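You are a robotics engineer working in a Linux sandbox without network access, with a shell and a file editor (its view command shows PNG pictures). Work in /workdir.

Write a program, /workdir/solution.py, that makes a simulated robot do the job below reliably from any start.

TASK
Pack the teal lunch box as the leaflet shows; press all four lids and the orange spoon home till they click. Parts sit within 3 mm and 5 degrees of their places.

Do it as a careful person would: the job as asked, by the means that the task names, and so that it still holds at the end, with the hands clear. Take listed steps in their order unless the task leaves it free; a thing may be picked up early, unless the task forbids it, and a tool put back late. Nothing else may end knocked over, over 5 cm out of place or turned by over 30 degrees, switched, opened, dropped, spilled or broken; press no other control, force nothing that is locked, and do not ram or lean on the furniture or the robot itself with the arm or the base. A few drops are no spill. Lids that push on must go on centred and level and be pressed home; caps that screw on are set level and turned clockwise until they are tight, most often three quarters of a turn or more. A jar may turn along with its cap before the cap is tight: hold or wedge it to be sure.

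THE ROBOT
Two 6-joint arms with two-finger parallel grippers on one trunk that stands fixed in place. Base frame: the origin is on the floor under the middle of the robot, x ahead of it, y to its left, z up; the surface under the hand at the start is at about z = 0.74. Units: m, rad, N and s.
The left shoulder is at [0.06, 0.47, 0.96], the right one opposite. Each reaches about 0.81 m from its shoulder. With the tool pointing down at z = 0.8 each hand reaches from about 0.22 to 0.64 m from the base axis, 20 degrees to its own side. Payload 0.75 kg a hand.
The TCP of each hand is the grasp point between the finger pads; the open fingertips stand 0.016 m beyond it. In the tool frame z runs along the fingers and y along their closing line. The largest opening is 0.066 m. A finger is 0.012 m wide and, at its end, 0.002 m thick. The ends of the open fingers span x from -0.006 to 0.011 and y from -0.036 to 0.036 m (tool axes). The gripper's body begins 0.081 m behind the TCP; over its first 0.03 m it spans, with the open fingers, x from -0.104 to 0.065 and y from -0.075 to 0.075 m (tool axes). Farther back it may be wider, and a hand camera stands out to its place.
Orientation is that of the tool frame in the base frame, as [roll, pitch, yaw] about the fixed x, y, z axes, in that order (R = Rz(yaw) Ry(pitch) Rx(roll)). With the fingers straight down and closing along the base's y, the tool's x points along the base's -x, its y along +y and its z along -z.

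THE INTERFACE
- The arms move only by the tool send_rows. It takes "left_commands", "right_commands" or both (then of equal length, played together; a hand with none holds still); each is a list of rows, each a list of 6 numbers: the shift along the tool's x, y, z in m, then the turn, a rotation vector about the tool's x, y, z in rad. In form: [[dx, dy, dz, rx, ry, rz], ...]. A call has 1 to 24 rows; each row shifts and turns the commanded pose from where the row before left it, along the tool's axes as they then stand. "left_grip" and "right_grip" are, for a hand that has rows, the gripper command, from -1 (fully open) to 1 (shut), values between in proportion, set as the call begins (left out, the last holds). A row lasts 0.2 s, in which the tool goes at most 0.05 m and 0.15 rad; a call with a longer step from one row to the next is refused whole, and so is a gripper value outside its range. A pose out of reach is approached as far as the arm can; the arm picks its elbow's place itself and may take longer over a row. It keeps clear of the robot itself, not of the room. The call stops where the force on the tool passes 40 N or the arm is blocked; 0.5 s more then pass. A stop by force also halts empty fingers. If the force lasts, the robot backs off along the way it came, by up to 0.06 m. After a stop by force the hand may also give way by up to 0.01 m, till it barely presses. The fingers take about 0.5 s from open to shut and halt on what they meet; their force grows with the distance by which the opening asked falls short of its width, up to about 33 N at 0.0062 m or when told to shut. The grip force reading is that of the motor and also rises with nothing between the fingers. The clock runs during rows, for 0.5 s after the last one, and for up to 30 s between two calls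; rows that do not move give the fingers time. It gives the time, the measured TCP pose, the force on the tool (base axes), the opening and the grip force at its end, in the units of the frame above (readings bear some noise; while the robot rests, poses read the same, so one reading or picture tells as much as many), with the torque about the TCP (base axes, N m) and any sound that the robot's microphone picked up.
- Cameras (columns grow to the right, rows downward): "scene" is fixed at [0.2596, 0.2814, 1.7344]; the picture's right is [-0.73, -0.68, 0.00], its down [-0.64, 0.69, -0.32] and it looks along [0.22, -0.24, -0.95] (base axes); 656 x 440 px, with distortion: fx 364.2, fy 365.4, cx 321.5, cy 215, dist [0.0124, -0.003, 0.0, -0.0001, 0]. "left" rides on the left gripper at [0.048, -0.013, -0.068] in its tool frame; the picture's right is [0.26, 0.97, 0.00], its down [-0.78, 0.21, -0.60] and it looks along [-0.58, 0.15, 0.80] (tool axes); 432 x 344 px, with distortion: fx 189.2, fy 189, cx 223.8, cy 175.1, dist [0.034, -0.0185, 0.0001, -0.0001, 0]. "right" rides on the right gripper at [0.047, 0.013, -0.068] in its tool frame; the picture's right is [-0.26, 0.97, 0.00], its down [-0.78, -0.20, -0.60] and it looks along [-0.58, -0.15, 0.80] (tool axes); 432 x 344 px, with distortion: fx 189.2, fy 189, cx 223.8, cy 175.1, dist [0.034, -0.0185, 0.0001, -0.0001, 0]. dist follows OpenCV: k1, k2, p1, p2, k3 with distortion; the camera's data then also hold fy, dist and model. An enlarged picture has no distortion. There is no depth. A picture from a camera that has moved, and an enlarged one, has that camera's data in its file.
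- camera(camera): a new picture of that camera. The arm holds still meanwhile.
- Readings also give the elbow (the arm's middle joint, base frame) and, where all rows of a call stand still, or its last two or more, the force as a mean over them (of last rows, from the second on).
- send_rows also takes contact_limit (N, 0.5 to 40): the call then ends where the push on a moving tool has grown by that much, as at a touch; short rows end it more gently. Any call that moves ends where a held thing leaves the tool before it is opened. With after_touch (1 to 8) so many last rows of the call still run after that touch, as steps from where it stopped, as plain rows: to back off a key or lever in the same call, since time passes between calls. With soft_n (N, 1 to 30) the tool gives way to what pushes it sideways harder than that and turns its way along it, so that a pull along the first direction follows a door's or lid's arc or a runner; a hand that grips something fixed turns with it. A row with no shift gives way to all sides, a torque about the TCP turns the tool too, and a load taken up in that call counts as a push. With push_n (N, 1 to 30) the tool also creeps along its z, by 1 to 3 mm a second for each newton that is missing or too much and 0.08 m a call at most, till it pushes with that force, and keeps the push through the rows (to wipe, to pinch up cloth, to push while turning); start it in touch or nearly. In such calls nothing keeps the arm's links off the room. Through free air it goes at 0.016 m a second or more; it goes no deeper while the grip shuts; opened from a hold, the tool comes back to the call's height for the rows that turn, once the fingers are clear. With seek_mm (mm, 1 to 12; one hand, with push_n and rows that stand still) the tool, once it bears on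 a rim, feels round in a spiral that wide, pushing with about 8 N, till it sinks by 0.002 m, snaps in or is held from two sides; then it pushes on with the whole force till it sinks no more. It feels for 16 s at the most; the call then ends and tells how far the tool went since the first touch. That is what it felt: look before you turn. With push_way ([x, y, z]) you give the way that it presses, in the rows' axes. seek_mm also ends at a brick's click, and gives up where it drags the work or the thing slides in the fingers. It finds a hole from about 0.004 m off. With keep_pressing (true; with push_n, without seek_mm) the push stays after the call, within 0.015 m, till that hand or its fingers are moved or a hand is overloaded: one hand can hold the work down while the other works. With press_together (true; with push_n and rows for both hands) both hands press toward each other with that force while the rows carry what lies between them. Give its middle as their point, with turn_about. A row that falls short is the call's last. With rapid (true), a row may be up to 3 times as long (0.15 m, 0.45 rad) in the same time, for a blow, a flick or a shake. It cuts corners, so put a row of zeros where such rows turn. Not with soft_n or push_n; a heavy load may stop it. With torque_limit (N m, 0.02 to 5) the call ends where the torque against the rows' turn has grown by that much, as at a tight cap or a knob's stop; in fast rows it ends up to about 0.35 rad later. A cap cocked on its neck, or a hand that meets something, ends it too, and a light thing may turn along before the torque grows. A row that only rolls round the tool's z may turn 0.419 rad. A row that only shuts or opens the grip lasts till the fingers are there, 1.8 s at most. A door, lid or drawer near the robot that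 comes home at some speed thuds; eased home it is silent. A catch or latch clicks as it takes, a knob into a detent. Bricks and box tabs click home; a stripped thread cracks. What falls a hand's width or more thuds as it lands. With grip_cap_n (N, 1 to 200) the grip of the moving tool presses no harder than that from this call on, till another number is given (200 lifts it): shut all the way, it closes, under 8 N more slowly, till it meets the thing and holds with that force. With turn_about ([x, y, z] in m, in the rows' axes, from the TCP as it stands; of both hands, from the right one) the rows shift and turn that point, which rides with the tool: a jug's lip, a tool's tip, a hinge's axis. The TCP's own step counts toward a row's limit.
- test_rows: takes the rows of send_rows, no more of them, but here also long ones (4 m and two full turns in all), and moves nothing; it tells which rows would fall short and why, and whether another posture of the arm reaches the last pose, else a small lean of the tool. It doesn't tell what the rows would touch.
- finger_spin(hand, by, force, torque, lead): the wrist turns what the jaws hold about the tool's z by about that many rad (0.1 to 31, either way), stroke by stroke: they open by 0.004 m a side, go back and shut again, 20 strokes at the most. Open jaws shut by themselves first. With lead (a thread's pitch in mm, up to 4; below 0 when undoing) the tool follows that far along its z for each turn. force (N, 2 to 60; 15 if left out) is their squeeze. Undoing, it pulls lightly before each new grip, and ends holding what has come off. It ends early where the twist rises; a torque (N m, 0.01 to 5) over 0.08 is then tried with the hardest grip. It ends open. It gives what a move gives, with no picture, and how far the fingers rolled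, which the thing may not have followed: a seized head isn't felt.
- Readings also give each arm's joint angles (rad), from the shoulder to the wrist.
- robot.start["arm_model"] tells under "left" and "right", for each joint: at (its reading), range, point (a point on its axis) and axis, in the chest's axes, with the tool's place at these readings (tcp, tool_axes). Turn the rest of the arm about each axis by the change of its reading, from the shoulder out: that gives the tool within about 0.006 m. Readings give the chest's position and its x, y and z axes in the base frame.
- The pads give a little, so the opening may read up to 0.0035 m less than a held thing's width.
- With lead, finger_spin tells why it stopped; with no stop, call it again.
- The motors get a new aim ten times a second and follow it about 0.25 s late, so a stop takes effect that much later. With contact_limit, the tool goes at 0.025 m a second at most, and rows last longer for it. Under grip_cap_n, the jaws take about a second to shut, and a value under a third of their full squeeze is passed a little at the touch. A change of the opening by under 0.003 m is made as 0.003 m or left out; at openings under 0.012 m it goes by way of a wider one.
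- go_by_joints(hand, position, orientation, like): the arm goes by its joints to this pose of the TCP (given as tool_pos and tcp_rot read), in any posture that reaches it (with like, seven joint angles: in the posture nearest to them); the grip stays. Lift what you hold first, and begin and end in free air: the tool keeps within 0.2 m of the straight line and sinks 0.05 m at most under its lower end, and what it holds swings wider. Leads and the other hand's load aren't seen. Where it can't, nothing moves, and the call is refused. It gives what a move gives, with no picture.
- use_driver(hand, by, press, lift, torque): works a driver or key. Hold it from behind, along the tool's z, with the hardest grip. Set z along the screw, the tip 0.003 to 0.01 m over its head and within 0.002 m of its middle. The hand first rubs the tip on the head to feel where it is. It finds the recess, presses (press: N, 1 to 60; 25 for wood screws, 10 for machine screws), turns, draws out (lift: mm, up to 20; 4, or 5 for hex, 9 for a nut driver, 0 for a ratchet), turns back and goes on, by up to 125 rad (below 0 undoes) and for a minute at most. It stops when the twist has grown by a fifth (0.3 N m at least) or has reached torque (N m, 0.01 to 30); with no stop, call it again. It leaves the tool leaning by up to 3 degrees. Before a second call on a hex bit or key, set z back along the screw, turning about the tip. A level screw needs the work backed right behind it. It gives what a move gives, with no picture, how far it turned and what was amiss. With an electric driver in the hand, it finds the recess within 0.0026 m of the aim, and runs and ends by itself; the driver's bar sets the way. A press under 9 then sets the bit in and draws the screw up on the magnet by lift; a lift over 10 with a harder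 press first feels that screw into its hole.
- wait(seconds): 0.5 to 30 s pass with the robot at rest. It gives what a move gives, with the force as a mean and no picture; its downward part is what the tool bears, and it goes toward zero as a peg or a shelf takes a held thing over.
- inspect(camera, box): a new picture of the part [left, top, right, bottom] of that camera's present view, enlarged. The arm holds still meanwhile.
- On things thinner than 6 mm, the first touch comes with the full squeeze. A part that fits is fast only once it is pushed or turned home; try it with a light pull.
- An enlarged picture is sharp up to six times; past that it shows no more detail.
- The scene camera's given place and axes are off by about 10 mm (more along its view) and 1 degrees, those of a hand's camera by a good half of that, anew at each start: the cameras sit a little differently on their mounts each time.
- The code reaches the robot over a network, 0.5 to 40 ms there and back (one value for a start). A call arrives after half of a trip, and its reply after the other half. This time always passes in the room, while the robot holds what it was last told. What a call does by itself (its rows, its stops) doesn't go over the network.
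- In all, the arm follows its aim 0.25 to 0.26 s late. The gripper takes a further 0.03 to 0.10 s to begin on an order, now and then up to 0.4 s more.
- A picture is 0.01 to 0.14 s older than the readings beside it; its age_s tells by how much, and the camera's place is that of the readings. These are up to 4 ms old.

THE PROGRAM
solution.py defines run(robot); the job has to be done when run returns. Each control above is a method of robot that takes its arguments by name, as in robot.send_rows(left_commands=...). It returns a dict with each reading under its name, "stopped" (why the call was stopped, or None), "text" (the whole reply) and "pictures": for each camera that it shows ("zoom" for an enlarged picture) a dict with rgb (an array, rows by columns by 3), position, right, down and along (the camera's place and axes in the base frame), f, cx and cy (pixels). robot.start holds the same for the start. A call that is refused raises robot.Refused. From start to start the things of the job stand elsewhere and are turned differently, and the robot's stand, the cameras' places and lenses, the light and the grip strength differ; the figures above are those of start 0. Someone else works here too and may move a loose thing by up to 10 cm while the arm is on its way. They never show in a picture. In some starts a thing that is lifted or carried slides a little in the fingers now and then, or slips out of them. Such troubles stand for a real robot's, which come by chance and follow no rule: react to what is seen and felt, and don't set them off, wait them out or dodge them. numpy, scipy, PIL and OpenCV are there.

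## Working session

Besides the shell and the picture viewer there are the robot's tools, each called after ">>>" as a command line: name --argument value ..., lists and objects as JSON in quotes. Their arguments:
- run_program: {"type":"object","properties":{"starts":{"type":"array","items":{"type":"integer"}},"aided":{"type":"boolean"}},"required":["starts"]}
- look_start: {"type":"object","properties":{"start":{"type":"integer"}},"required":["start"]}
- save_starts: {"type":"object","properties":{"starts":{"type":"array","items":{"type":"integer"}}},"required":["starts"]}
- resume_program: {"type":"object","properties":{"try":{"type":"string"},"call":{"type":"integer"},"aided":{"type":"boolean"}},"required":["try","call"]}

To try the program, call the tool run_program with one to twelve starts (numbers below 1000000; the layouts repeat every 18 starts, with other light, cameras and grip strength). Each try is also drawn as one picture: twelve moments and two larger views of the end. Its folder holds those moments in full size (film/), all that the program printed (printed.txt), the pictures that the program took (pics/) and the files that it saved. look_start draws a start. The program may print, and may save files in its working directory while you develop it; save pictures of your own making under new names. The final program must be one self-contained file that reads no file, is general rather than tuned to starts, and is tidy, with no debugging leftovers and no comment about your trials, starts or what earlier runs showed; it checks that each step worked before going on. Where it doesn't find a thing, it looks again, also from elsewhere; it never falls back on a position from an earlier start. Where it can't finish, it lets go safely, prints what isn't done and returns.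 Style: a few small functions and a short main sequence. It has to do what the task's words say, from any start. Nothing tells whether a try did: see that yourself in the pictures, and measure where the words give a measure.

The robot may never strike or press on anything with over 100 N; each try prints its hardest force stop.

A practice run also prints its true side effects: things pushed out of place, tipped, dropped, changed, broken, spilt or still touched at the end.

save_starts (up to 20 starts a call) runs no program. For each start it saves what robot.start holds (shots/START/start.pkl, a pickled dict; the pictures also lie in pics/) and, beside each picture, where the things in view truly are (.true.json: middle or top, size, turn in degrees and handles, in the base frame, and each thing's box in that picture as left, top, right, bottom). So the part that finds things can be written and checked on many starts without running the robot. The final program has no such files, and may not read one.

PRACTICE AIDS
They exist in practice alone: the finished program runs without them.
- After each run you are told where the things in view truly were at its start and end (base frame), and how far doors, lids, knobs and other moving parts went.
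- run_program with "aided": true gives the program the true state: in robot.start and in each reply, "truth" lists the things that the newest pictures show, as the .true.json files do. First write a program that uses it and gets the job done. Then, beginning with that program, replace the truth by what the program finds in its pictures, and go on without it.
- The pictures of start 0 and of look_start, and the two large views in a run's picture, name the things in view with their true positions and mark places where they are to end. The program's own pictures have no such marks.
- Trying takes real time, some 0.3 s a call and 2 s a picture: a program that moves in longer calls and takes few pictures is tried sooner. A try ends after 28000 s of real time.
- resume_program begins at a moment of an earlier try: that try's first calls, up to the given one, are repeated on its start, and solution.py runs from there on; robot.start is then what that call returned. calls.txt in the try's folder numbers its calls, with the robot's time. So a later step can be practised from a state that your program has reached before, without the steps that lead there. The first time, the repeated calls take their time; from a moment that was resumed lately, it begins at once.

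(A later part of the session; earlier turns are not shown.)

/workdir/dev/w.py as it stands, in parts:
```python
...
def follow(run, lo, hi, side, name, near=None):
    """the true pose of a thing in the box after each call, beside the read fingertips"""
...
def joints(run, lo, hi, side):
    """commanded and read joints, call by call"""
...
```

```bash
cd /workdir && ./lg 025_start16 208 244 -v | cut -c1-210; echo; ./lg 025_start16 334 400 -v | cut -c1-210
```

```text
208 grip r 0 -> 1.8 32.9
209 deliver short divider
209 choose_seat -> (180, np.float64(5.9)) cpu 0
210 swoop travel r [-1.1 -2.4 -3.5 -0.4 -0.4 0]
212 look l [-5.1 -6 1.2 -0.7 -0.1 -0.1] r [-3 -1.6 -2.9 -2.7 3.2 0.6] tealunbox:.66/199 shodiv:.75/81 shodiv:.37/45
212 in hand [14.9 0.5 53] [179.6 43.4 -0.5] in box [11.4 -37.5 81.3 -1.1 -4.9 -89.7] true [10.9 -35 74] yaw -89 tilt [0, 4] map-true [-0.5 -0.9 1.3]
212 choose_seat -> (180, np.float64(6.8)) cpu 0
216 swoop 4 [-0.3 1.6 5.8 1.4 -0.3 0.1] dq [-3 -10.3 3.1]
218 look l [0.3 -0.7 -0.1 0 0 0.1] r [0.2 -0.1 0.3 -0.1 -0.2 -0.1] tealunbox:.69/195 shodiv:.80/83 shodiv:.15/22
218 in hand [13.5 0.5 54.1] [179.2 43.7 -1.1] in box [3.8 -28.8 70.2 -0.7 1.4 -89.8] true [4.9 -29.7 62] yaw -89 tilt [0, 2] map-true [-0.6 0.7 2.3]
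222 swoop 4 [1.6 0.7 -0.3 1.5 0.1 -1.2] dq [5.2 3 14]
226 swoop 4 [0.6 -2.4 1 0.4 -0.1 -0.4] dq [-0.3 -1.2 2.1]
227 swoop 1 [0.1 -2.6 -3.6 0.1 0 -0.5] dq [2.2 5.9 -0.9]
228 swoop 1 [-1.5 -0.3 0.2 0.4 -0.1 -0.1] dq [0.1 0.7 -0.7]
230 look l [0.9 0.3 -0.5 0.1 -0.1 -0.4] r [-1.2 -0.2 -0.4 -0.1 -0.1 0.3] tealunbox:.74/197 shodiv:.76/86 shodiv:.26/19
230 in hand [13.1 0.5 54.8] [179 43.2 -1.1] in box [5.6 -31.9 59.9 0.3 0.9 -89.3] true [6.3 -33 53] yaw -90 tilt [0, 1] map-true [-0.5 0.8 1]
232 swoop 2 [-0.8 0.6 -1.9 0.5 -0.3 -0.1] dq [-3.3 -2.5 1.8]
233 swoop 1 [0.7 -0.8 -0.9 0.5 -0.2 -0.5] dq [-1.5 3.9 2.9]
234 swoop 1 [-0.8 0 0 0.6 -0.2 -0.5] dq [-0.3 9.4 1.4]
236 swoop 2 [-0.6 0 0.6 0.8 -0.3 0.1] dq [-5.5 -12.9 8.2]
238 look l [0 0.3 -0.1 0 0 -0.1] r [-0.1 -0.5 -0.2 0 0.1 0] tealunbox:.74/197 shodiv:.78/84 shodiv:.17/20
238 in hand [13.1 0.6 54.8] [178.8 43.1 -1.4] in box [5.9 -30.7 60.6 -0.3 1 -89.7] true [6.9 -30.1 53] yaw -90 tilt [0, 1] map-true [-0.7 -0.8 1.7]
242 lower False [0 3.8 41.8 0.6 -0.4 0.5]
244 look l [-0.3 0.2 0.1 0 0 0] r [-0.6 0.4 0 0 -0.3 -0.1] tealunbox:.70/189 shodiv:.80/79 shodiv:.28/14
244 in hand [13.5 0.5 54.8] [179 43.6 -1.2] in box [1.6 -31.2 51.3 0 0.5 -89.9] true [1.6 -31 44] yaw -90 tilt [0, 1] map-true [0.2 -0.3 1.4]
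244 TROUBLE short divider: the short divider did not go down on to its seat

334 grip r 0 -> 1.8 33.1
336 deliver short divider
336 choose_seat -> (180, np.float64(7.3)) cpu 0
337 swoop travel r [2.9 -3.2 -3.7 -0.6 -1 -0.1]
339 look l [0 -0.1 0.2 0 0.1 0] r [0 -0.9 -0.8 0.1 -0.6 0.1] tealunbox:.64/205 shodiv:.84/58 shodiv:.85/80
339 in hand [15 0 48] [179.9 43.2 0.1] in box [43.2 -28.6 87.2 1.4 0.6 -90.2] true [41.6 -30.3 81] yaw -91 tilt [1, 0] map-true [1.4 1.2 0.3]
339 choose_seat -> (180, np.float64(8.9)) cpu 0
342 swoop 3 [2 0 1.1 1 -0.6 -0.5] dq [-7.5 1.6 6.2]
344 look l [-0.1 -0.6 0 0 0 0.1] r [-1.4 0.9 0.5 0 -0.2 -0.3] tealunbox:.64/200 shodiv:.92/71 shodiv:.81/82
344 in hand [14.5 -0.1 49] [179.6 43.3 0.3] in box [37 -28.6 65.1 -0.2 1.6 -91] true [36.7 -29.3 59] yaw -91 tilt [1, 0] map-true [0.8 0.4 0.2]
346 swoop 2 [0.5 0.3 1.1 0.5 -0.6 -0.2] dq [-8.7 2.3 2.4]
348 look l [-0.1 -0.1 -0.1 0 0 0] r [-0.3 0.1 0 -0.1 -0.1 -0.1] tealunbox:.67/201 shodiv:.90/73 shodiv:.80/82
348 in hand [14.4 -0.2 49.1] [179.6 43.7 0.4] in box [37.7 -29.7 61.4 -0.1 0.7 -90.3] true [36.5 -30.2 55] yaw -90 tilt [1, 0] map-true [1.4 0.4 0.5]
353 lower False [3.5 1.6 29.2 0.1 -0.8 -0.1]
355 look l [-0.3 0.1 0.1 0 0 0] r [0.2 -0.3 -0.9 0 0 -0.1] tealunbox:.72/209 shodiv:.87/63 shodiv:.71/62
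355 in hand [14.2 -0.1 48.3] [179.7 44.1 0.4] in box [39 -30.8 40.7 0.5 0.2 -90.2] true [37.3 -31.4 33] yaw -90 tilt [1, 0] map-true [1.6 0.5 1.8]
355 TROUBLE short divider: the short divider did not go down on to its seat
357 deliver short divider
357 choose_seat -> (180, np.float64(10)) cpu 0
358 swoop travel r [2.8 -4.3 -2.6 -0.7 -0.9 -0.2]
360 look l [0.1 0.1 0.1 0 0 0] r [1.4 -0.4 0.2 0.1 0.3 0.1] tealunbox:.63/201 shodiv:.79/58 shodiv:.82/80
360 in hand [15.1 0 47.9] [179.7 43.5 0.3] in box [43.5 -28.7 87.3 1.5 0.3 -90.2] true [41.8 -29.3 81] yaw -90 tilt [2, 0] map-true [1.4 0.2 0.4]
360 choose_seat -> (180, np.float64(9.4)) cpu 0
363 swoop 3 [0.1 -0.9 -0.4 0.4 -0.5 -0.1] dq [-6.2 0.8 -1.3]
365 look l [0.1 -0.2 -0.1 0 0 0] r [-1.9 0.5 0.6 -0.1 -0.3 -0.1] tealunbox:.67/200 shodiv:.89/72 shodiv:.81/82
365 in hand [14.6 0 48.7] [179.7 43.2 -0.1] in box [37.8 -30.8 63.8 0.8 0.8 -89.8] true [37.5 -30.5 57] yaw -90 tilt [1, 0] map-true [0.3 -0.8 0.9]
369 swoop 4 [-0.1 -0.6 -0.5 0.6 0 -0.6] dq [2.8 4.3 2.8]
371 look l [0 0 -0.2 0 0 0] r [-0.2 0.1 0.2 0 -0.1 0.1] tealunbox:.67/202 shodiv:.91/74 shodiv:.82/81
371 in hand [14.6 0.1 48.4] [179.5 43.6 -0.3] in box [38 -30.8 60.2 -0.5 0.4 -90.3] true [38.5 -30.7 53] yaw -91 tilt [1, 0] map-true [-0.3 -0.1 1.3]
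375 lower False [0.8 2.7 37.9 -0.5 -1 0.4]
377 look l [-0.2 0.2 0.1 0 0 0] r [0.2 -0.3 -0.1 0 0.1 0] tealunbox:.69/211 shodiv:.84/70 shodiv:.75/73
377 in hand [14.5 0.1 47.9] [179.6 43.9 -0.2] in box [36 -30.6 50.4 1 -0.1 -89.6] true [35.3 -31 43] yaw -90 tilt [1, 0] map-true [0.4 0.2 1.5]
377 TROUBLE short divider: the short divider did not go down on to its seat
379 deliver short divider
379 choose_seat -> (180, np.float64(10)) cpu 0
380 swoop travel r [2.7 -5.7 -3.5 -1.5 -1 -0.1]
382 look l [0.1 0.1 0.1 0 0 0] r [1.6 -0.2 -0.5 0.2 0.3 0.1] tealunbox:.67/198 shodiv:.85/58 shodiv:.81/79
382 in hand [15.1 0.1 47.7] [179.7 43.5 0.2] in box [45.9 -27.9 85.7 1.6 -0.3 -90.3] true [45.2 -28 79] yaw -90 tilt [2, 0] map-true [0.3 -0.2 0.8]
382 choose_seat -> (180, np.float64(9.4)) cpu 0
385 swoop 3 [-0.1 -0.2 -0.5 1 -0.2 -0.7] dq [0.6 3.5 7.6]
387 look l [0 -0.2 0.1 0 0 0] r [-1 0.2 0.8 0 -0.1 -0.2] tealunbox:.63/200 shodiv:.90/73 shodiv:.85/82
387 in hand [14.5 -0.1 48.9] [179.5 43.4 0.1] in box [37.5 -30.3 63.7 -0.4 1.3 -90.9] true [37.5 -30.5 57] yaw -91 tilt [1, 0] map-true [0.4 -0.1 0.8]
389 swoop 2 [0 1.6 1.8 0.8 -0.5 -0.3] dq [-5.4 4 3]
390 swoop 1 [0.9 -0.5 0.4 0.4 -0.5 -0.4] dq [-4.9 7 0.9]
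391 swoop 1 [-0.3 0.8 0.6 0.5 -0.6 0] dq [-8.5 0.2 1.4]
392 swoop 1 [-0.6 -0.5 -0.3 0.1 -0.5 -0.1] dq [-5.1 6.1 -2.2]
394 look l [-0.1 -0.1 -0.2 0 0 0] r [-0.5 0.1 -0.2 -0.1 -0.1 0] tealunbox:.64/201 shodiv:.87/75 shodiv:.83/82
394 in hand [14.4 -0.2 49] [179.5 43.7 0.2] in box [38.5 -31.1 59.9 0.1 0.2 -90.2] true [38.3 -31.6 53] yaw -90 tilt [1, 0] map-true [0.3 0.4 0.9]
```

```bash
cd /workdir && ./lg 025_start12 660 730 | cut -c1-200; echo; ./lg 025_start16 955 990 | cut -c1-200; echo; ./lg 025_start10 725 775 | cut -c1-200
```

```text
663 look l [-0.4 0.7 0.1 -0.3 -0.5 0.2] r [0.1 0 -0.1 0 0 0] tealunbox:.87/148 man:.76/124
663  in box [74.7 -32.8 58.9 2.7 -2.6 -30.6] tilt [2] map-true [-1.3 -0.4 0.5]
667 look l [0.1 -0.1 0 0 -0.1 0] r [0 0.1 0 0 0 0] tealunbox:.87/148 man:.75/123
667  in box [76.2 -32 59.5 1.9 -2.1 -29.4] tilt [2] map-true [-0.6 -0.4 0]
672 lower True [-0.3 0.6 0 0.2 0.1 0.8]
674 look l [0.6 -0.6 0.1 0.3 0.6 -0.1] r [-0.1 0 0 0 0 0] tealunbox:.77/58 man:.66/84
674  in box [76.5 -33.2 10.8 -0.8 0.7 -29.3] tilt [3] map-true [0.8 0 -0.6]
678 look l [-1 0.9 -0.3 -0.3 -0.5 0.1] r [0.1 -0.1 0 0 0 0] tealunbox:.86/152 man:.73/123
678  in box [73.4 -32.2 60.6 2.3 -3.5 -30.4] tilt [2] map-true [-0.9 -0.6 0.1]
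689 look l [0.3 0 0.3 0 -0.1 0.1] r [-0.1 0 -0.1 0 0 0] tealunbox:.87/149 man:.75/122
689  in box [75.9 -31 61 2.1 -2.4 -29.5] tilt [2] map-true [-1 -0.4 0.6]
694 lower True [0.9 -0.3 -0.4 0 0.3 0.5]
696 look l [0.4 -0.7 0.2 0.5 0.3 -0.2] r [-0.1 0 -0.1 0 0 0] tealunbox:.76/52 man:.65/77
696  in box [77.3 -31.9 10.4 -0.7 1.1 -29.6] tilt [4] map-true [0.7 -0.8 -1]
696 TROUBLE mandarin: the mandarin did not go down on to its seat
698 deliver mandarin
698 choose_seat -> (0, np.float64(6.9)) cpu 0
701 look l [0.1 -0.3 0.5 -0.2 0.1 0.1] r [0.1 0 0 0 0 0] tealunbox:.89/165 man:.83/113
701  in box [70.7 -30.8 83.9 0.1 0.4 -0.1] tilt [4] map-true [-1.2 0.2 -0.5]
701 choose_seat -> (-15, np.float64(5.3)) cpu 0
705 look l [0.1 0.2 -0.1 0.1 0 0] r [0 0 0 0 0 0] tealunbox:.92/127 man:.88/125
705  in box [75.1 -32.2 59.3 0 -0.5 -14.9] tilt [3] map-true [-1.1 -0.1 -0.1]
711 look l [-0.4 -0.2 -0.2 -0.1 -0.1 -0.1] r [0.2 0.1 0 0 0 0] tealunbox:.93/126 man:.88/126
711  in box [76.6 -32.7 60.5 1.8 -2.9 -15.3] tilt [1] map-true [-1.4 -0.1 0.1]
716 lower True [-0.5 -0.9 0 -0.1 0 -0.1]
718 look l [-0.1 -0.4 0.5 0.4 0.2 -0.1] r [-0.1 0 -0.2 0 -0.1 0] tealunbox:.70/95 man:.69/74
718  in box [77.2 -33.6 11.2 -0.2 0.8 -15.3] tilt [4] map-true [0.5 -0.6 -0.2]
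726 look l [-0.4 0.7 -0.5 -0.4 -0.1 0.1] r [0.1 -0.1 0.1 0 0.1 0] tealunbox:.94/125 man:.88/124
726  in box [74.3 -31.9 61.1 2 -3.7 -14.9] tilt [1] map-true [-0.9 -0.3 0.7]

956 look l [0.1 -0.2 0.1 0 0 0] r [0 0.1 0 0 0 0] tealunbox:.77/90 man:.84/78
956  in box [77.4 -32.2 60.3 2.4 -3.4 -0.3] tilt [4] map-true [-0.7 1.1 -1.1]
961 lower True [-0.5 -0.3 -0.4 0.1 -0.3 -0.2]
963 look l [-0.6 -0.3 -1.1 -0.1 0.1 -0.2] r [0 0 0 0 0 0] tealunbox:.38/43 man:.80/61
963  in box [78 -33.1 11.4 0.2 0.9 -0.4] tilt [4] map-true [2.2 1.8 -2]
974 look l [0.7 0.2 1.1 0.2 -0.1 0.1] r [0.2 0.1 0 0 0 -0.1] tealunbox:.72/101 man:.77/84
974  in box [73.7 -30.8 62.1 2.4 -4.1 -0.1] tilt [4] map-true [-0.6 1.5 -0.4]
980 look l [0.4 -0.1 -0.1 0 -0.1 0] r [-0.1 0 0.1 0 0 -0.1] tealunbox:.74/93 man:.81/77
980  in box [76.8 -31.2 60 1.8 -3.3 -0.2] tilt [4] map-true [-0.2 1.2 -0.5]
985 lower True [0.4 0 -0.8 0 0.3 0.1]
987 look l [-0.8 0.1 -1.3 -0.1 0 -0.2] r [0 -0.1 0 0 0 0] tealunbox:.35/44 man:.78/61
987  in box [77.8 -32.5 10.8 -0.3 0.9 -0.2] tilt [3] map-true [2.1 1.6 -1.6]
987 TROUBLE mandarin: the mandarin did not go down on to its seat
989 deliver mandarin
989 choose_seat -> (30, np.float64(8)) cpu 0

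726 lower True [-0.5 1.1 0.5 0 0 -0.1]
727 grip r 0 -> 15.4 33.2
728 deliver lunch box lid
730 look l [0 -0.4 -0.4 -0.1 0.1 0] s [0 0.4 1.3 0 0 0.1] tealunbox:.87/375 lunboxlid:.66/93
730 choose_seat -> (0, np.float64(0)) cpu 0
734 look l [0 0 0 0 0 0] r [-1.3 1.1 0.4 0.1 0.3 0.2] s [0 0 0 0 0 0] tealunbox:.55/81 lunboxlid:.71/529
734  in box [-1 4.2 81.9 1.9 0 0.1] tilt [2] map-true [0 -0.3 0.5]
734 choose_seat -> (0, np.float64(0)) cpu 0
739 look l [0 0 0 0 0 0] r [0.2 -0.5 0.8 -0.1 -0.2 -0.3] s [0 0 0 0 0 0] tealunbox:.44/58 lunboxlid:.71/540
739  in box [-1.4 1.8 59.8 0 0.1 -0.6] tilt [0] map-true [-0.4 0.8 1.4]
745 look l [0 0 0 0 0 0] r [-0.1 -0.5 0.8 0.5 0 0.2] s [0 0 0 0 0 0] tealunbox:.36/53 lunboxlid:.69/540
745  in box [0.2 0 60.7 -0.8 0 -0.1] tilt [0] map-true [0.2 0.2 2.3]
747 lower False [0.5 3.2 6.8 0.9 -0.1 -0.1]
750 look l [0 0 0 0 0 0] r [0.1 0.1 -0.3 0 0.1 0.1] s [0 0 0 0 0 0] tealunbox:.65/18 lunboxlid:.72/540
750  in box [-0.4 -3.9 57.1 -2.7 -0.2 -0.4] tilt [2] map-true [-0.4 0.8 1.7]
750 TROUBLE lunch box lid: the lunch box lid did not go down on to its seat
753 deliver lunch box lid
755 look l [0.2 0.1 -1.2 0 0.1 0.1] s [-0.2 -0.2 0.6 0 0 0] tealunbox:.87/375 lunboxlid:.62/48
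755 choose_seat -> (0, np.float64(0)) cpu 0
759 look l [0 0 0 0 0 0] r [-0.5 0.2 -2.5 -0.4 0 0] s [0 0 0 0 0 0] tealunbox:.63/109 lunboxlid:.70/534
759  in box [1.2 2.7 78.1 2.3 0.1 0.1] tilt [2] map-true [0.2 0.1 -0.3]
759 choose_seat -> (0, np.float64(0)) cpu 0
764 look l [0 0 0 0 0 0] r [0.1 0.1 0.6 0.1 0 -0.1] s [0 0 0 0 0 0] tealunbox:.57/53 lunboxlid:.70/557
764  in box [0.8 1.5 63.7 -0.6 0.5 -0.3] tilt [1] map-true [0 -0.4 0.3]
772 look l [0 0 0 0 0 0] r [-0.5 0.2 -0.2 -0.1 -0.2 0] s [0 0 0 0 0 0] tealunbox:.57/53 lunboxlid:.72/545
772  in box [0.2 -0.1 61.5 -0.2 0.4 0.5] tilt [0] map-true [0.3 -0.1 0.1]
774 lower True [-0.6 0.4 2.5 -0.1 -0.2 0.6]
```

```bash
cd /workdir && ./judge 025; cat dev/t14.py; cat dev/e14.py; cd dev; for r in 024_start1 024_start7 024_start9 024_start11; do OMP_NUM_THREADS=1 python3 t14.py $r 2>&1 | cut -c1-170; done | head -70
```

```text
025_start0 ok  burr(0.2,-0.6)=0.7 burr(1.4,0.9)=1.6 pack(0.6,-1.1)=1.3 mand(0.4,-0.2)=0.4
025_start10 ok  burr(0.2,1.3)=1.3 burr(-1.8,0.8)=2.0 pack(1.0,0.5)=1.1 mand(0.8,0.5)=0.9
025_start12 ok  burr(1.2,-0.7)=1.4 burr(0.2,-0.2)=0.3 pack(1.0,0.5)=1.1 mand(-0.2,-0.5)=0.5
025_start13 ok  burr(-0.7,0.9)=1.1 burr(0.4,0.5)=0.6 pack(-0.2,0.9)=0.9 mand(-2.3,0.3)=2.3
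025_start16 ok  burr(0.2,-0.7)=0.7 burr(0.2,-0.2)=0.3 pack(0.0,0.5)=0.5 mand(1.8,-0.5)=1.9
025_start17 ok  burr(0.1,0.2)=0.2 burr(0.2,0.1)=0.2 pack(0.6,-1.0)=1.1 mand(-2.0,-0.0)=2.0
025_start2 ok  burr(2.2,1.3)=2.6 burr(1.2,0.8)=1.4 pack(1.0,0.5)=1.1 mand(-1.2,0.5)=1.3
025_start8 BAD foil burrito0 [0.6 3.3] z0 yaw0 t2  burr(0.6,3.3)=3.4 burr(2.5,-0.1)=2.5 pack(1.1,-0.6)=1.3 mand(-0.5,1.2)=1.2
# release of burritos: truth just before and after, pick data
from w import *
for run in sys.argv[1:]:
  for d in sorted(glob.glob(f'/workdir/runs/{run}*')):
    L = pickle.load(open(d + '/log.pkl', 'rb')); box = None; rows = []
    for i, (nm, kw, r, tag) in enumerate(L):
        T = r.get('truth') or []; box = next((x for x in T if x['name'] == 'teal lunch box'), box); c = [x for x in T if x['name'] == 'foil burrito']
        if tag == 'foil burrito' and c and 'left_tool_pos' in r:
            B = inv(flat(*box['centre'][:2], TABLE, box['yaw'] * DEG)); tip = np.array(r['left_tool_pos']); x = min(c, key=lambda x: norm(tip[:2] - x['centre'][:2]))
            rows.append((i, kw.get('left_grip'), np.r_[apply(B, x['centre']) / MM, x['tilt']], r['left_grip_width'] / MM))
    held = None
    for k, (i, g, c, w) in enumerate(rows):
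        if g == 1: held = k
        elif g is not None and held:
            a = rows[k - 1][2]; z = rows[min(k + 2, len(rows) - 1)][2]
            print(d[-11:], i, 'tilts', ' '.join('%d' % rows[j][2][3] for j in [held - 1, held, held + 1, held + 2, k - 1] if j < k), 'w %.1f %.1f' % (rows[held][3], rows[k - 1][3]), f'held {a[0]:.1f} {a[1]:.1f} z{a[2]:.0f} moved {z[0] - a[0]:+.1f} {z[1] - a[1]:+.1f}'); held = None
def main(R):
    b = Bench(R); jobs = list_jobs(b); R.limit = 1100
    survey(b, jobs)
    jobs = [jobs[k] for k in (0, 1, 2, 9, 10, 11, 12)]
        R.tag = job.thing.name
        pack(b, job, jobs[k + 1:])
```

```bash
cd /workdir && cat dev/e17.py; grep -h -E "END|REL" runs/024_start*/log.txt | cut -c1-200 | head -60; cd dev; OMP_NUM_THREADS=1 python3 t14.py 025 | cut -c1-150
```

```text
def true_in_box(b, thing):
    box = TAP.seen['teal lunch box'][0]; B = inv(flat(*box['centre'][:2], TABLE, box['yaw'] * DEG))
    x = min((x for x in TAP.truth if x['name'] == thing.name), key=lambda x: norm(apply(B, x['centre'])[:2]))
    return np.r_[apply(B, x['centre']) / MM, wrap(x['yaw'] - box['yaw'], 180), x['tilt']]
def main(R):
    b = Bench(R); jobs = list_jobs(b); R.limit = 1500
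    survey(b, jobs); job = jobs[9]; hand, thing = job.hand, job.thing
    stand_box(b, jobs[9:11])
    job.seat, job.cant, job.slack = at(-35, 0, 4.3), 0, 9 * MM; job.gates = (at(z=20),)
    pack(b, job, [])
    modes = [(0, 0, 30, 19), (0, -13, 3, 19), (0, 8, 12, 19), (-22, 0, 3, 17), (20, 0, 6, 17), (10, 0, 14, 18), (-10, 0, 18, 18), (0, 0, 20, 19), (0, 0, 34, 15)]
    for k in range(54):
        roll, cant, drop, z = modes[k % len(modes)]
        t = true_in_box(b, thing); thing.parent = b.box; thing.local = at(t[0], t[1], 4.3, t[3])
        G = Grips(36, [(0, 0, z, yaw, 0) for yaw in (0, 180)], (0, 12, 24), ((roll, 0), (-roll, 0)))
        tools = [G.tools[i, int(i >= 3)] for i in range(6)]
        grip = min(zip(tools, G.costs[:, 0]), key=lambda e: e[1] + hand.strain(thing.pose @ e[0]))[0]
        goal = thing.pose @ grip
        try:
            hand.grip(50 * MM); hand.go(raised(goal, 40 * MM))
            if k < len(modes) or k % 4 == 0: b.adjust(snap([hand], b.box), b.box); t = true_in_box(b, thing); thing.local = at(t[0], t[1], 4.3, t[3]); goal = thing.pose @ grip
            hand.approach(raised(goal, 34 * MM), raised(goal, 22 * MM), goal, TIP, 2 * MM); hand.lower(TIP, goal); hand.grip(0, 5); w0 = hand.width
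            hand.go(raised(hand.tool.pose, 25 * MM), speed=SLOW); w1 = hand.width; t1 = true_in_box(b, thing)
            target = raised(b.box.pose @ job.seat @ about(thing.middle, about_x(cant * DEG)) @ grip, drop * MM)
            hand.go(raised(target, 70 * MM), raised(target, 20 * MM), speed=FAST); hand.lower(TIP, target); w2 = hand.width
            a = true_in_box(b, thing); hand.grip(max(39 * MM, w2 + 4 * MM)); hand.shift(raised(hand.tool.pose, 14 * MM), TIP); e = true_in_box(b, thing)
            say('CYCLE', roll, cant, drop, z, f'{w0 / MM:.1f} {w1 / MM:.1f} {w2 / MM:.1f} t {t[4]:.0f} {t1[4]:.0f} {a[4]:.0f} {e[4]:.0f} z {a[2] - e[2]:.0f} moved {e[0] - a[0]:.1f} {e[1] - a[1]:.1f} {e[3] - a[3]:.0f}')
        except Trouble as tr: say('TROUBLE', tr)
[92 170 257] END foil burrito [0.39 0.   0.  ] done true [-38.01  -0.33  -7.  ] yaw 179 tilt [2, 2] map-true [2.74 0.31 0.4 ]
[75 148 206] END foil burrito [1.02 0.   0.  ] done true [-34.01  -0.78  -7.  ] yaw -0 tilt [2, 2] map-true [-0.19  0.28  0.4 ]
[78 148 203] END foil burrito [2.14 0.   0.  ] done true [-35.98  -1.63  -7.  ] yaw 0 tilt [2, 2] map-true [ 0.24 -0.38  0.4 ]
[60 115 169] END foil burrito [2.18 0.   0.  ] done true [-35.94  -2.26  -7.  ] yaw 0 tilt [2, 2] map-true [0.99 0.08 0.4 ]
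/025_start0 529 tilts 2 2 3 2 2 w 34.4 34.4 held -54.0 -54.0 z59 moved +0.0 +0.0
/025_start0 566 tilts 2 1 2 2 1 w 35.1 34.9 held -53.0 -11.0 z47 moved +1.0 +2.0
025_start10 518 tilts 2 0 1 0 0 w 35.1 35.1 held -53.0 -54.0 z55 moved -1.0 +1.0
025_start10 573 tilts 2 1 2 3 1 w 35.1 35.1 held -55.0 -11.0 z47 moved +0.0 +1.0
025_start12 521 tilts 2 2 2 2 2 w 35.3 35.3 held -52.0 -55.0 z60 moved +0.0 +0.0
025_start12 553 tilts 2 2 2 3 1 w 34.6 34.6 held -53.0 -12.0 z46 moved +1.0 +1.0
025_start13 537 tilts 2 2 2 1 1 w 34.2 34.2 held -54.0 -55.3 z57 moved +1.1 +0.9
025_start13 580 tilts 2 1 1 3 1 w 35.0 35.0 held -53.7 -11.2 z47 moved +1.0 -0.1
025_start16 755 tilts 2 1 1 2 2 w 35.0 34.4 held -53.0 -56.0 z61 moved +0.0 +1.0
025_start16 813 tilts 2 1 1 2 1 w 34.8 34.8 held -54.0 -11.0 z47 moved +1.0 +0.0
025_start17 569 tilts 2 2 2 4 2 w 34.5 34.5 held -53.1 -54.1 z55 moved -0.9 +0.9
025_start17 605 tilts 2 1 1 2 1 w 34.8 34.8 held -54.2 -9.6 z44 moved +1.0 -0.2
/025_start2 511 tilts 2 1 1 3 2 w 35.0 34.9 held -52.0 -54.0 z59 moved +0.0 +1.0
/025_start2 557 tilts 2 2 2 1 1 w 35.0 35.0 held -53.0 -10.0 z47 moved +0.0 +0.0
/025_start8 520 tilts 11 12 11 11 10 w 35.6 35.6 held -53.1 -54.9 z62 moved +0.5 +4.0
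/025_start8 544 tilts 2 1 1 2 2 w 35.0 16.5 held -326.4 90.5 z22 moved +273.8 -141.4
/025_start8 582 tilts 2 1 1 3 2 w 35.0 34.7 held -51.7 -10.8 z51 moved +0.0 +0.0
```

```bash
cd /workdir && for d in runs/02[15]_start*; do grep -E "choose_stand ->" $d/log.txt | python3 -c "
import sys,re
prev=None
for l in sys.stdin:
    n=[float(x) for x in re.findall(r'-?\d+\.?\d*', l.split('->')[1].split('cpu')[0])]
    if prev: print('$d'[5:], 'from', prev[:3], 'plan', prev[-3:], 'err', [round(a-b) for a,b in zip(n[:3],prev[-3:])], side, prev[3:9])
    prev=n if 'None' not in l else None; side=re.findall('left|right',l)
"; done; OMP_NUM_THREADS=1 ./p <<'EOF'
from w import *
follow('025_start16', 37, 45, 'left', 'teal lunch box')
joints('025_start16', 38, 42, 'left')
EOF
```

```text
021_start0 from [482.9, -2.29, -90.0] plan [386.9, -34.29, -84.0] err [14, 4, 1] ['left'] [-75.0, -77.5, 48.0, -0.0, 0.0, -0.0]
021_start0 from [400.65, -30.58, -83.0] plan [388.65, -22.58, -89.0] err [5, 3, 1] ['left'] [-75.0, -77.5, 48.0, -0.0, 0.0, -0.0]
021_start10 from [512.84, -11.86, 177.0] plan [404.84, 4.14, -177.0] err [8, -12, -2] ['right'] [112.5, 48.0, 48.0, -0.0, 0.0, -90.0]
021_start10 from [413.01, -8.12, -179.0] plan [413.01, 7.88, -167.0] err [0, -4, -2] ['left'] [112.5, -40.0, 48.0, -0.0, 0.0, 90.0]
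021_start12 from [454.94, 56.63, -90.0] plan [334.94, 32.63, -90.0] err [5, -1, 1] ['left'] [-35.0, -77.5, 48.0, -0.0, 0.0, -0.0]
021_start13 from [541.39, 82.72, -87.0] plan [421.39, 50.72, -87.0] err [10, 3, 1] ['left'] [-35.0, -77.5, 48.0, -0.0, 0.0, -0.0]
021_start13 from [433.57, 56.35, -86.0] plan [421.57, 80.35, -92.0] err [1, 0, 1] ['left'] [-112.5, 48.0, 48.0, -0.0, 0.0, 90.0]
021_start14 from [479.5, -13.68, 170.0] plan [383.5, -5.68, -178.0] err [6, -1, 1] ['left'] [112.5, -40.0, 48.0, -0.0, 0.0, 90.0]
021_start14 from [389.46, -6.69, -177.0] plan [389.46, 25.31, -171.0] err [2, -7, -2] ['left'] [112.5, -40.0, 48.0, -0.0, 0.0, 90.0]
021_start16 from [484.94, 155.42, -91.0] plan [400.94, 155.42, -79.0] err [5, 10, 1] ['left'] [-112.5, 48.0, 48.0, -0.0, 0.0, 90.0]
021_start16 from [405.95, 165.22, -78.0] plan [405.95, 157.22, -78.0] err [4, 1, 1] ['left'] [75.0, -77.5, 48.0, -0.0, 0.0, -0.0]
021_start17 from [478.39, 26.61, 13.0] plan [382.39, -13.39, 1.0] err [11, 0, 0] ['left'] [-112.5, 48.0, 48.0, -0.0, 0.0, -90.0]
021_start17 from [392.97, -13.87, 0.0] plan [380.97, 50.13, 0.0] err [-2, -1, 0] ['left'] [-112.5, 48.0, 48.0, -0.0, 0.0, -90.0]
021_start2 from [478.64, 32.36, -84.0] plan [370.64, 16.36, -96.0] err [9, 1, 0] ['left'] [-35.0, -77.5, 48.0, -0.0, 0.0, -0.0]
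021_start6 from [488.83, -10.66, -90.0] plan [392.83, 21.34, -90.0] err [10, -5, -2] ['right'] [75.0, -77.5, 48.0, -0.0, 0.0, 180.0]
021_start8 from [527.91, 110.85, -99.0] plan [395.91, 94.85, -87.0] err [6, 6, -1] ['left'] [-112.5, -40.0, 48.0, -0.0, 0.0, 90.0]
025_start0 from [483.08, -2.08, -90.0] plan [363.08, 5.92, -90.0] err [8, -1, 0] ['left'] [-75.0, -77.5, 48.0, -0.0, 0.0, -0.0]
025_start10 from [515.58, -13.26, 177.0] plan [383.58, -5.26, -177.0] err [6, -9, -2] ['right'] [112.5, 48.0, 48.0, -0.0, 0.0, -90.0]
025_start10 from [388.73, -13.47, -179.0] plan [376.73, 26.53, -179.0] err [0, 2, -1] ['left'] [112.5, -40.0, 48.0, -0.0, 0.0, 90.0]
025_start12 from [456.31, 56.42, -90.0] plan [312.31, 32.42, -90.0] err [7, 1, 0] ['left'] [-35.0, -77.5, 48.0, -0.0, 0.0, -0.0]
025_start13 from [543.14, 82.47, -87.0] plan [399.14, 50.47, -87.0] err [11, 6, 1] ['left'] [-35.0, -77.5, 48.0, -0.0, 0.0, -0.0]
025_start16 from [488.35, 154.9, -90.0] plan [380.35, 154.9, -78.0] err [18, 5, -1] ['left'] [75.0, -77.5, 48.0, -0.0, 0.0, -0.0]
025_start16 from [395.42, 157.42, -78.0] plan [395.42, 149.42, -78.0] err [2, 4, 1] ['left'] [75.0, -77.5, 48.0, -0.0, 0.0, -0.0]
025_start16 from [403.1, 157.77, -78.0] plan [367.1, 141.77, -90.0] err [7, 6, 0] ['left'] [75.0, -77.5, 48.0, -0.0, 0.0, -0.0]
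025_start17 from [478.78, 28.92, 14.0] plan [358.78, -3.08, 2.0] err [68, 47, 13] ['left'] [-112.5, 48.0, 48.0, -0.0, 0.0, -90.0]
025_start17 from [426.54, 44.21, 15.0] plan [366.54, 12.21, 9.0] err [9, -1, 1] ['left'] [-112.5, 48.0, 48.0, -0.0, 0.0, -90.0]
025_start17 from [373.46, 10.64, 9.0] plan [373.46, 58.64, 9.0] err [-1, -3, 0] ['left'] [-112.5, 48.0, 48.0, -0.0, 0.0, -90.0]
025_start2 from [479.68, 32.09, -84.0] plan [347.68, 8.09, -96.0] err [195, 42, 10] ['left'] [-35.0, -77.5, 48.0, -0.0, 0.0, -0.0]
025_start2 from [542.63, 50.19, -86.0] plan [338.63, 10.19, -92.0] err [9, 2, 2] ['left'] [-75.0, -77.5, 48.0, -0.0, 0.0, -0.0]
025_start8 from [528.04, 113.92, -100.0] plan [384.04, 97.92, -82.0] err [5, 0, -1] ['left'] [-112.5, -40.0, 48.0, -0.0, 0.0, 90.0]
37 3 tip [0. 0. 0.] w 20.6 F [-3.4 -3.5  0.3] thing [ 0.  0. 29.] 0 t0 box [0.475, 0.145]
38 2 tip [ 0.14 -0.62 -6.68] w 20.6 F [-2.6 -2.3  1.9] thing [ 0.  0. 29.] 0 t0 box [0.475, 0.145]
39 3 tip [ 0.34 -0.51 -6.78] w 2.6 F [-5.3 -3.6  0.5] thing [ 0.  0. 29.] 0 t0 box [0.475, 0.145]
40 13 tip [ -3.53 -79.65  -6.93] w 2.6 F [3.09 4.84 2.6 ] thing [-0. -0. 29.] 0 t0 box [0.381, 0.146]
41 3 tip [ -4.65 -79.74  -7.14] w 2.6 F [-0.78 -0.36  0.8 ] thing [-0.  0. 29.] 0 t0 box [0.38, 0.146]
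42 3 tip [ -5.08 -76.57  -7.55] w 13.6 F [-0.08  0.12  0.6 ] thing [-0.  0. 29.] 0 t0 box [0.38, 0.146]
43 4 tip [ -7.59 -77.57   2.12] w 13.6 F [ 3.42  2.39 -1.4 ] thing [-0.  0. 29.] 0 t0 box [0.38, 0.146]
44 7 tip [ -8.9  -72.18  20.93] w 13.6 F [-0.31 -0.04 -2.2 ] thing [-0.  0. 29.] 0 t0 box [0.38, 0.146]
45 17 tip [-286.22 -140.36  209.72] w 13.6 F [-0.77  1.27 -0.1 ] thing [-0.  0. 29.] 0 t0 box [0.38, 0.146]
lead [[-5, -23, -8, -8, -12, -9], [4, 3, 15, 19, -6, 0]] q [ 0.82  0.78  1.2   0.09  1.21 -0.76]
38 2 aim [  4  22 -21  16  -1  -8] q [  0  20 -13  -1   0   0] aim-q [ 4  2 -8 17 -1 -8] [398.4   80.25 790.59]
39 3 aim [  4  22 -21  16  -1  -8] q [  0  21 -14  -1   0   0] aim-q [ 4  1 -7 17 -1 -8] [398.46  80.04 790.44]
40 13 aim [ 159 -141  268   33 -152  342] q [ 137 -120  255   -1 -151  335] aim-q [ 22 -22  13  33  -1   7] [320.04  69.99 790.31]
41 3 aim [ 137 -128  259   -2 -158  336] q [ 143 -119  254  -15 -152  343] aim-q [-6 -9  5 13 -6 -7] [319.81  69.67 789.98]
42 3 aim [ 137 -128  259   -2 -158  336] q [ 140 -119  254  -24 -155  345] aim-q [ -3 -10   5  21  -3  -9] [322.85  70.92 789.72]
```

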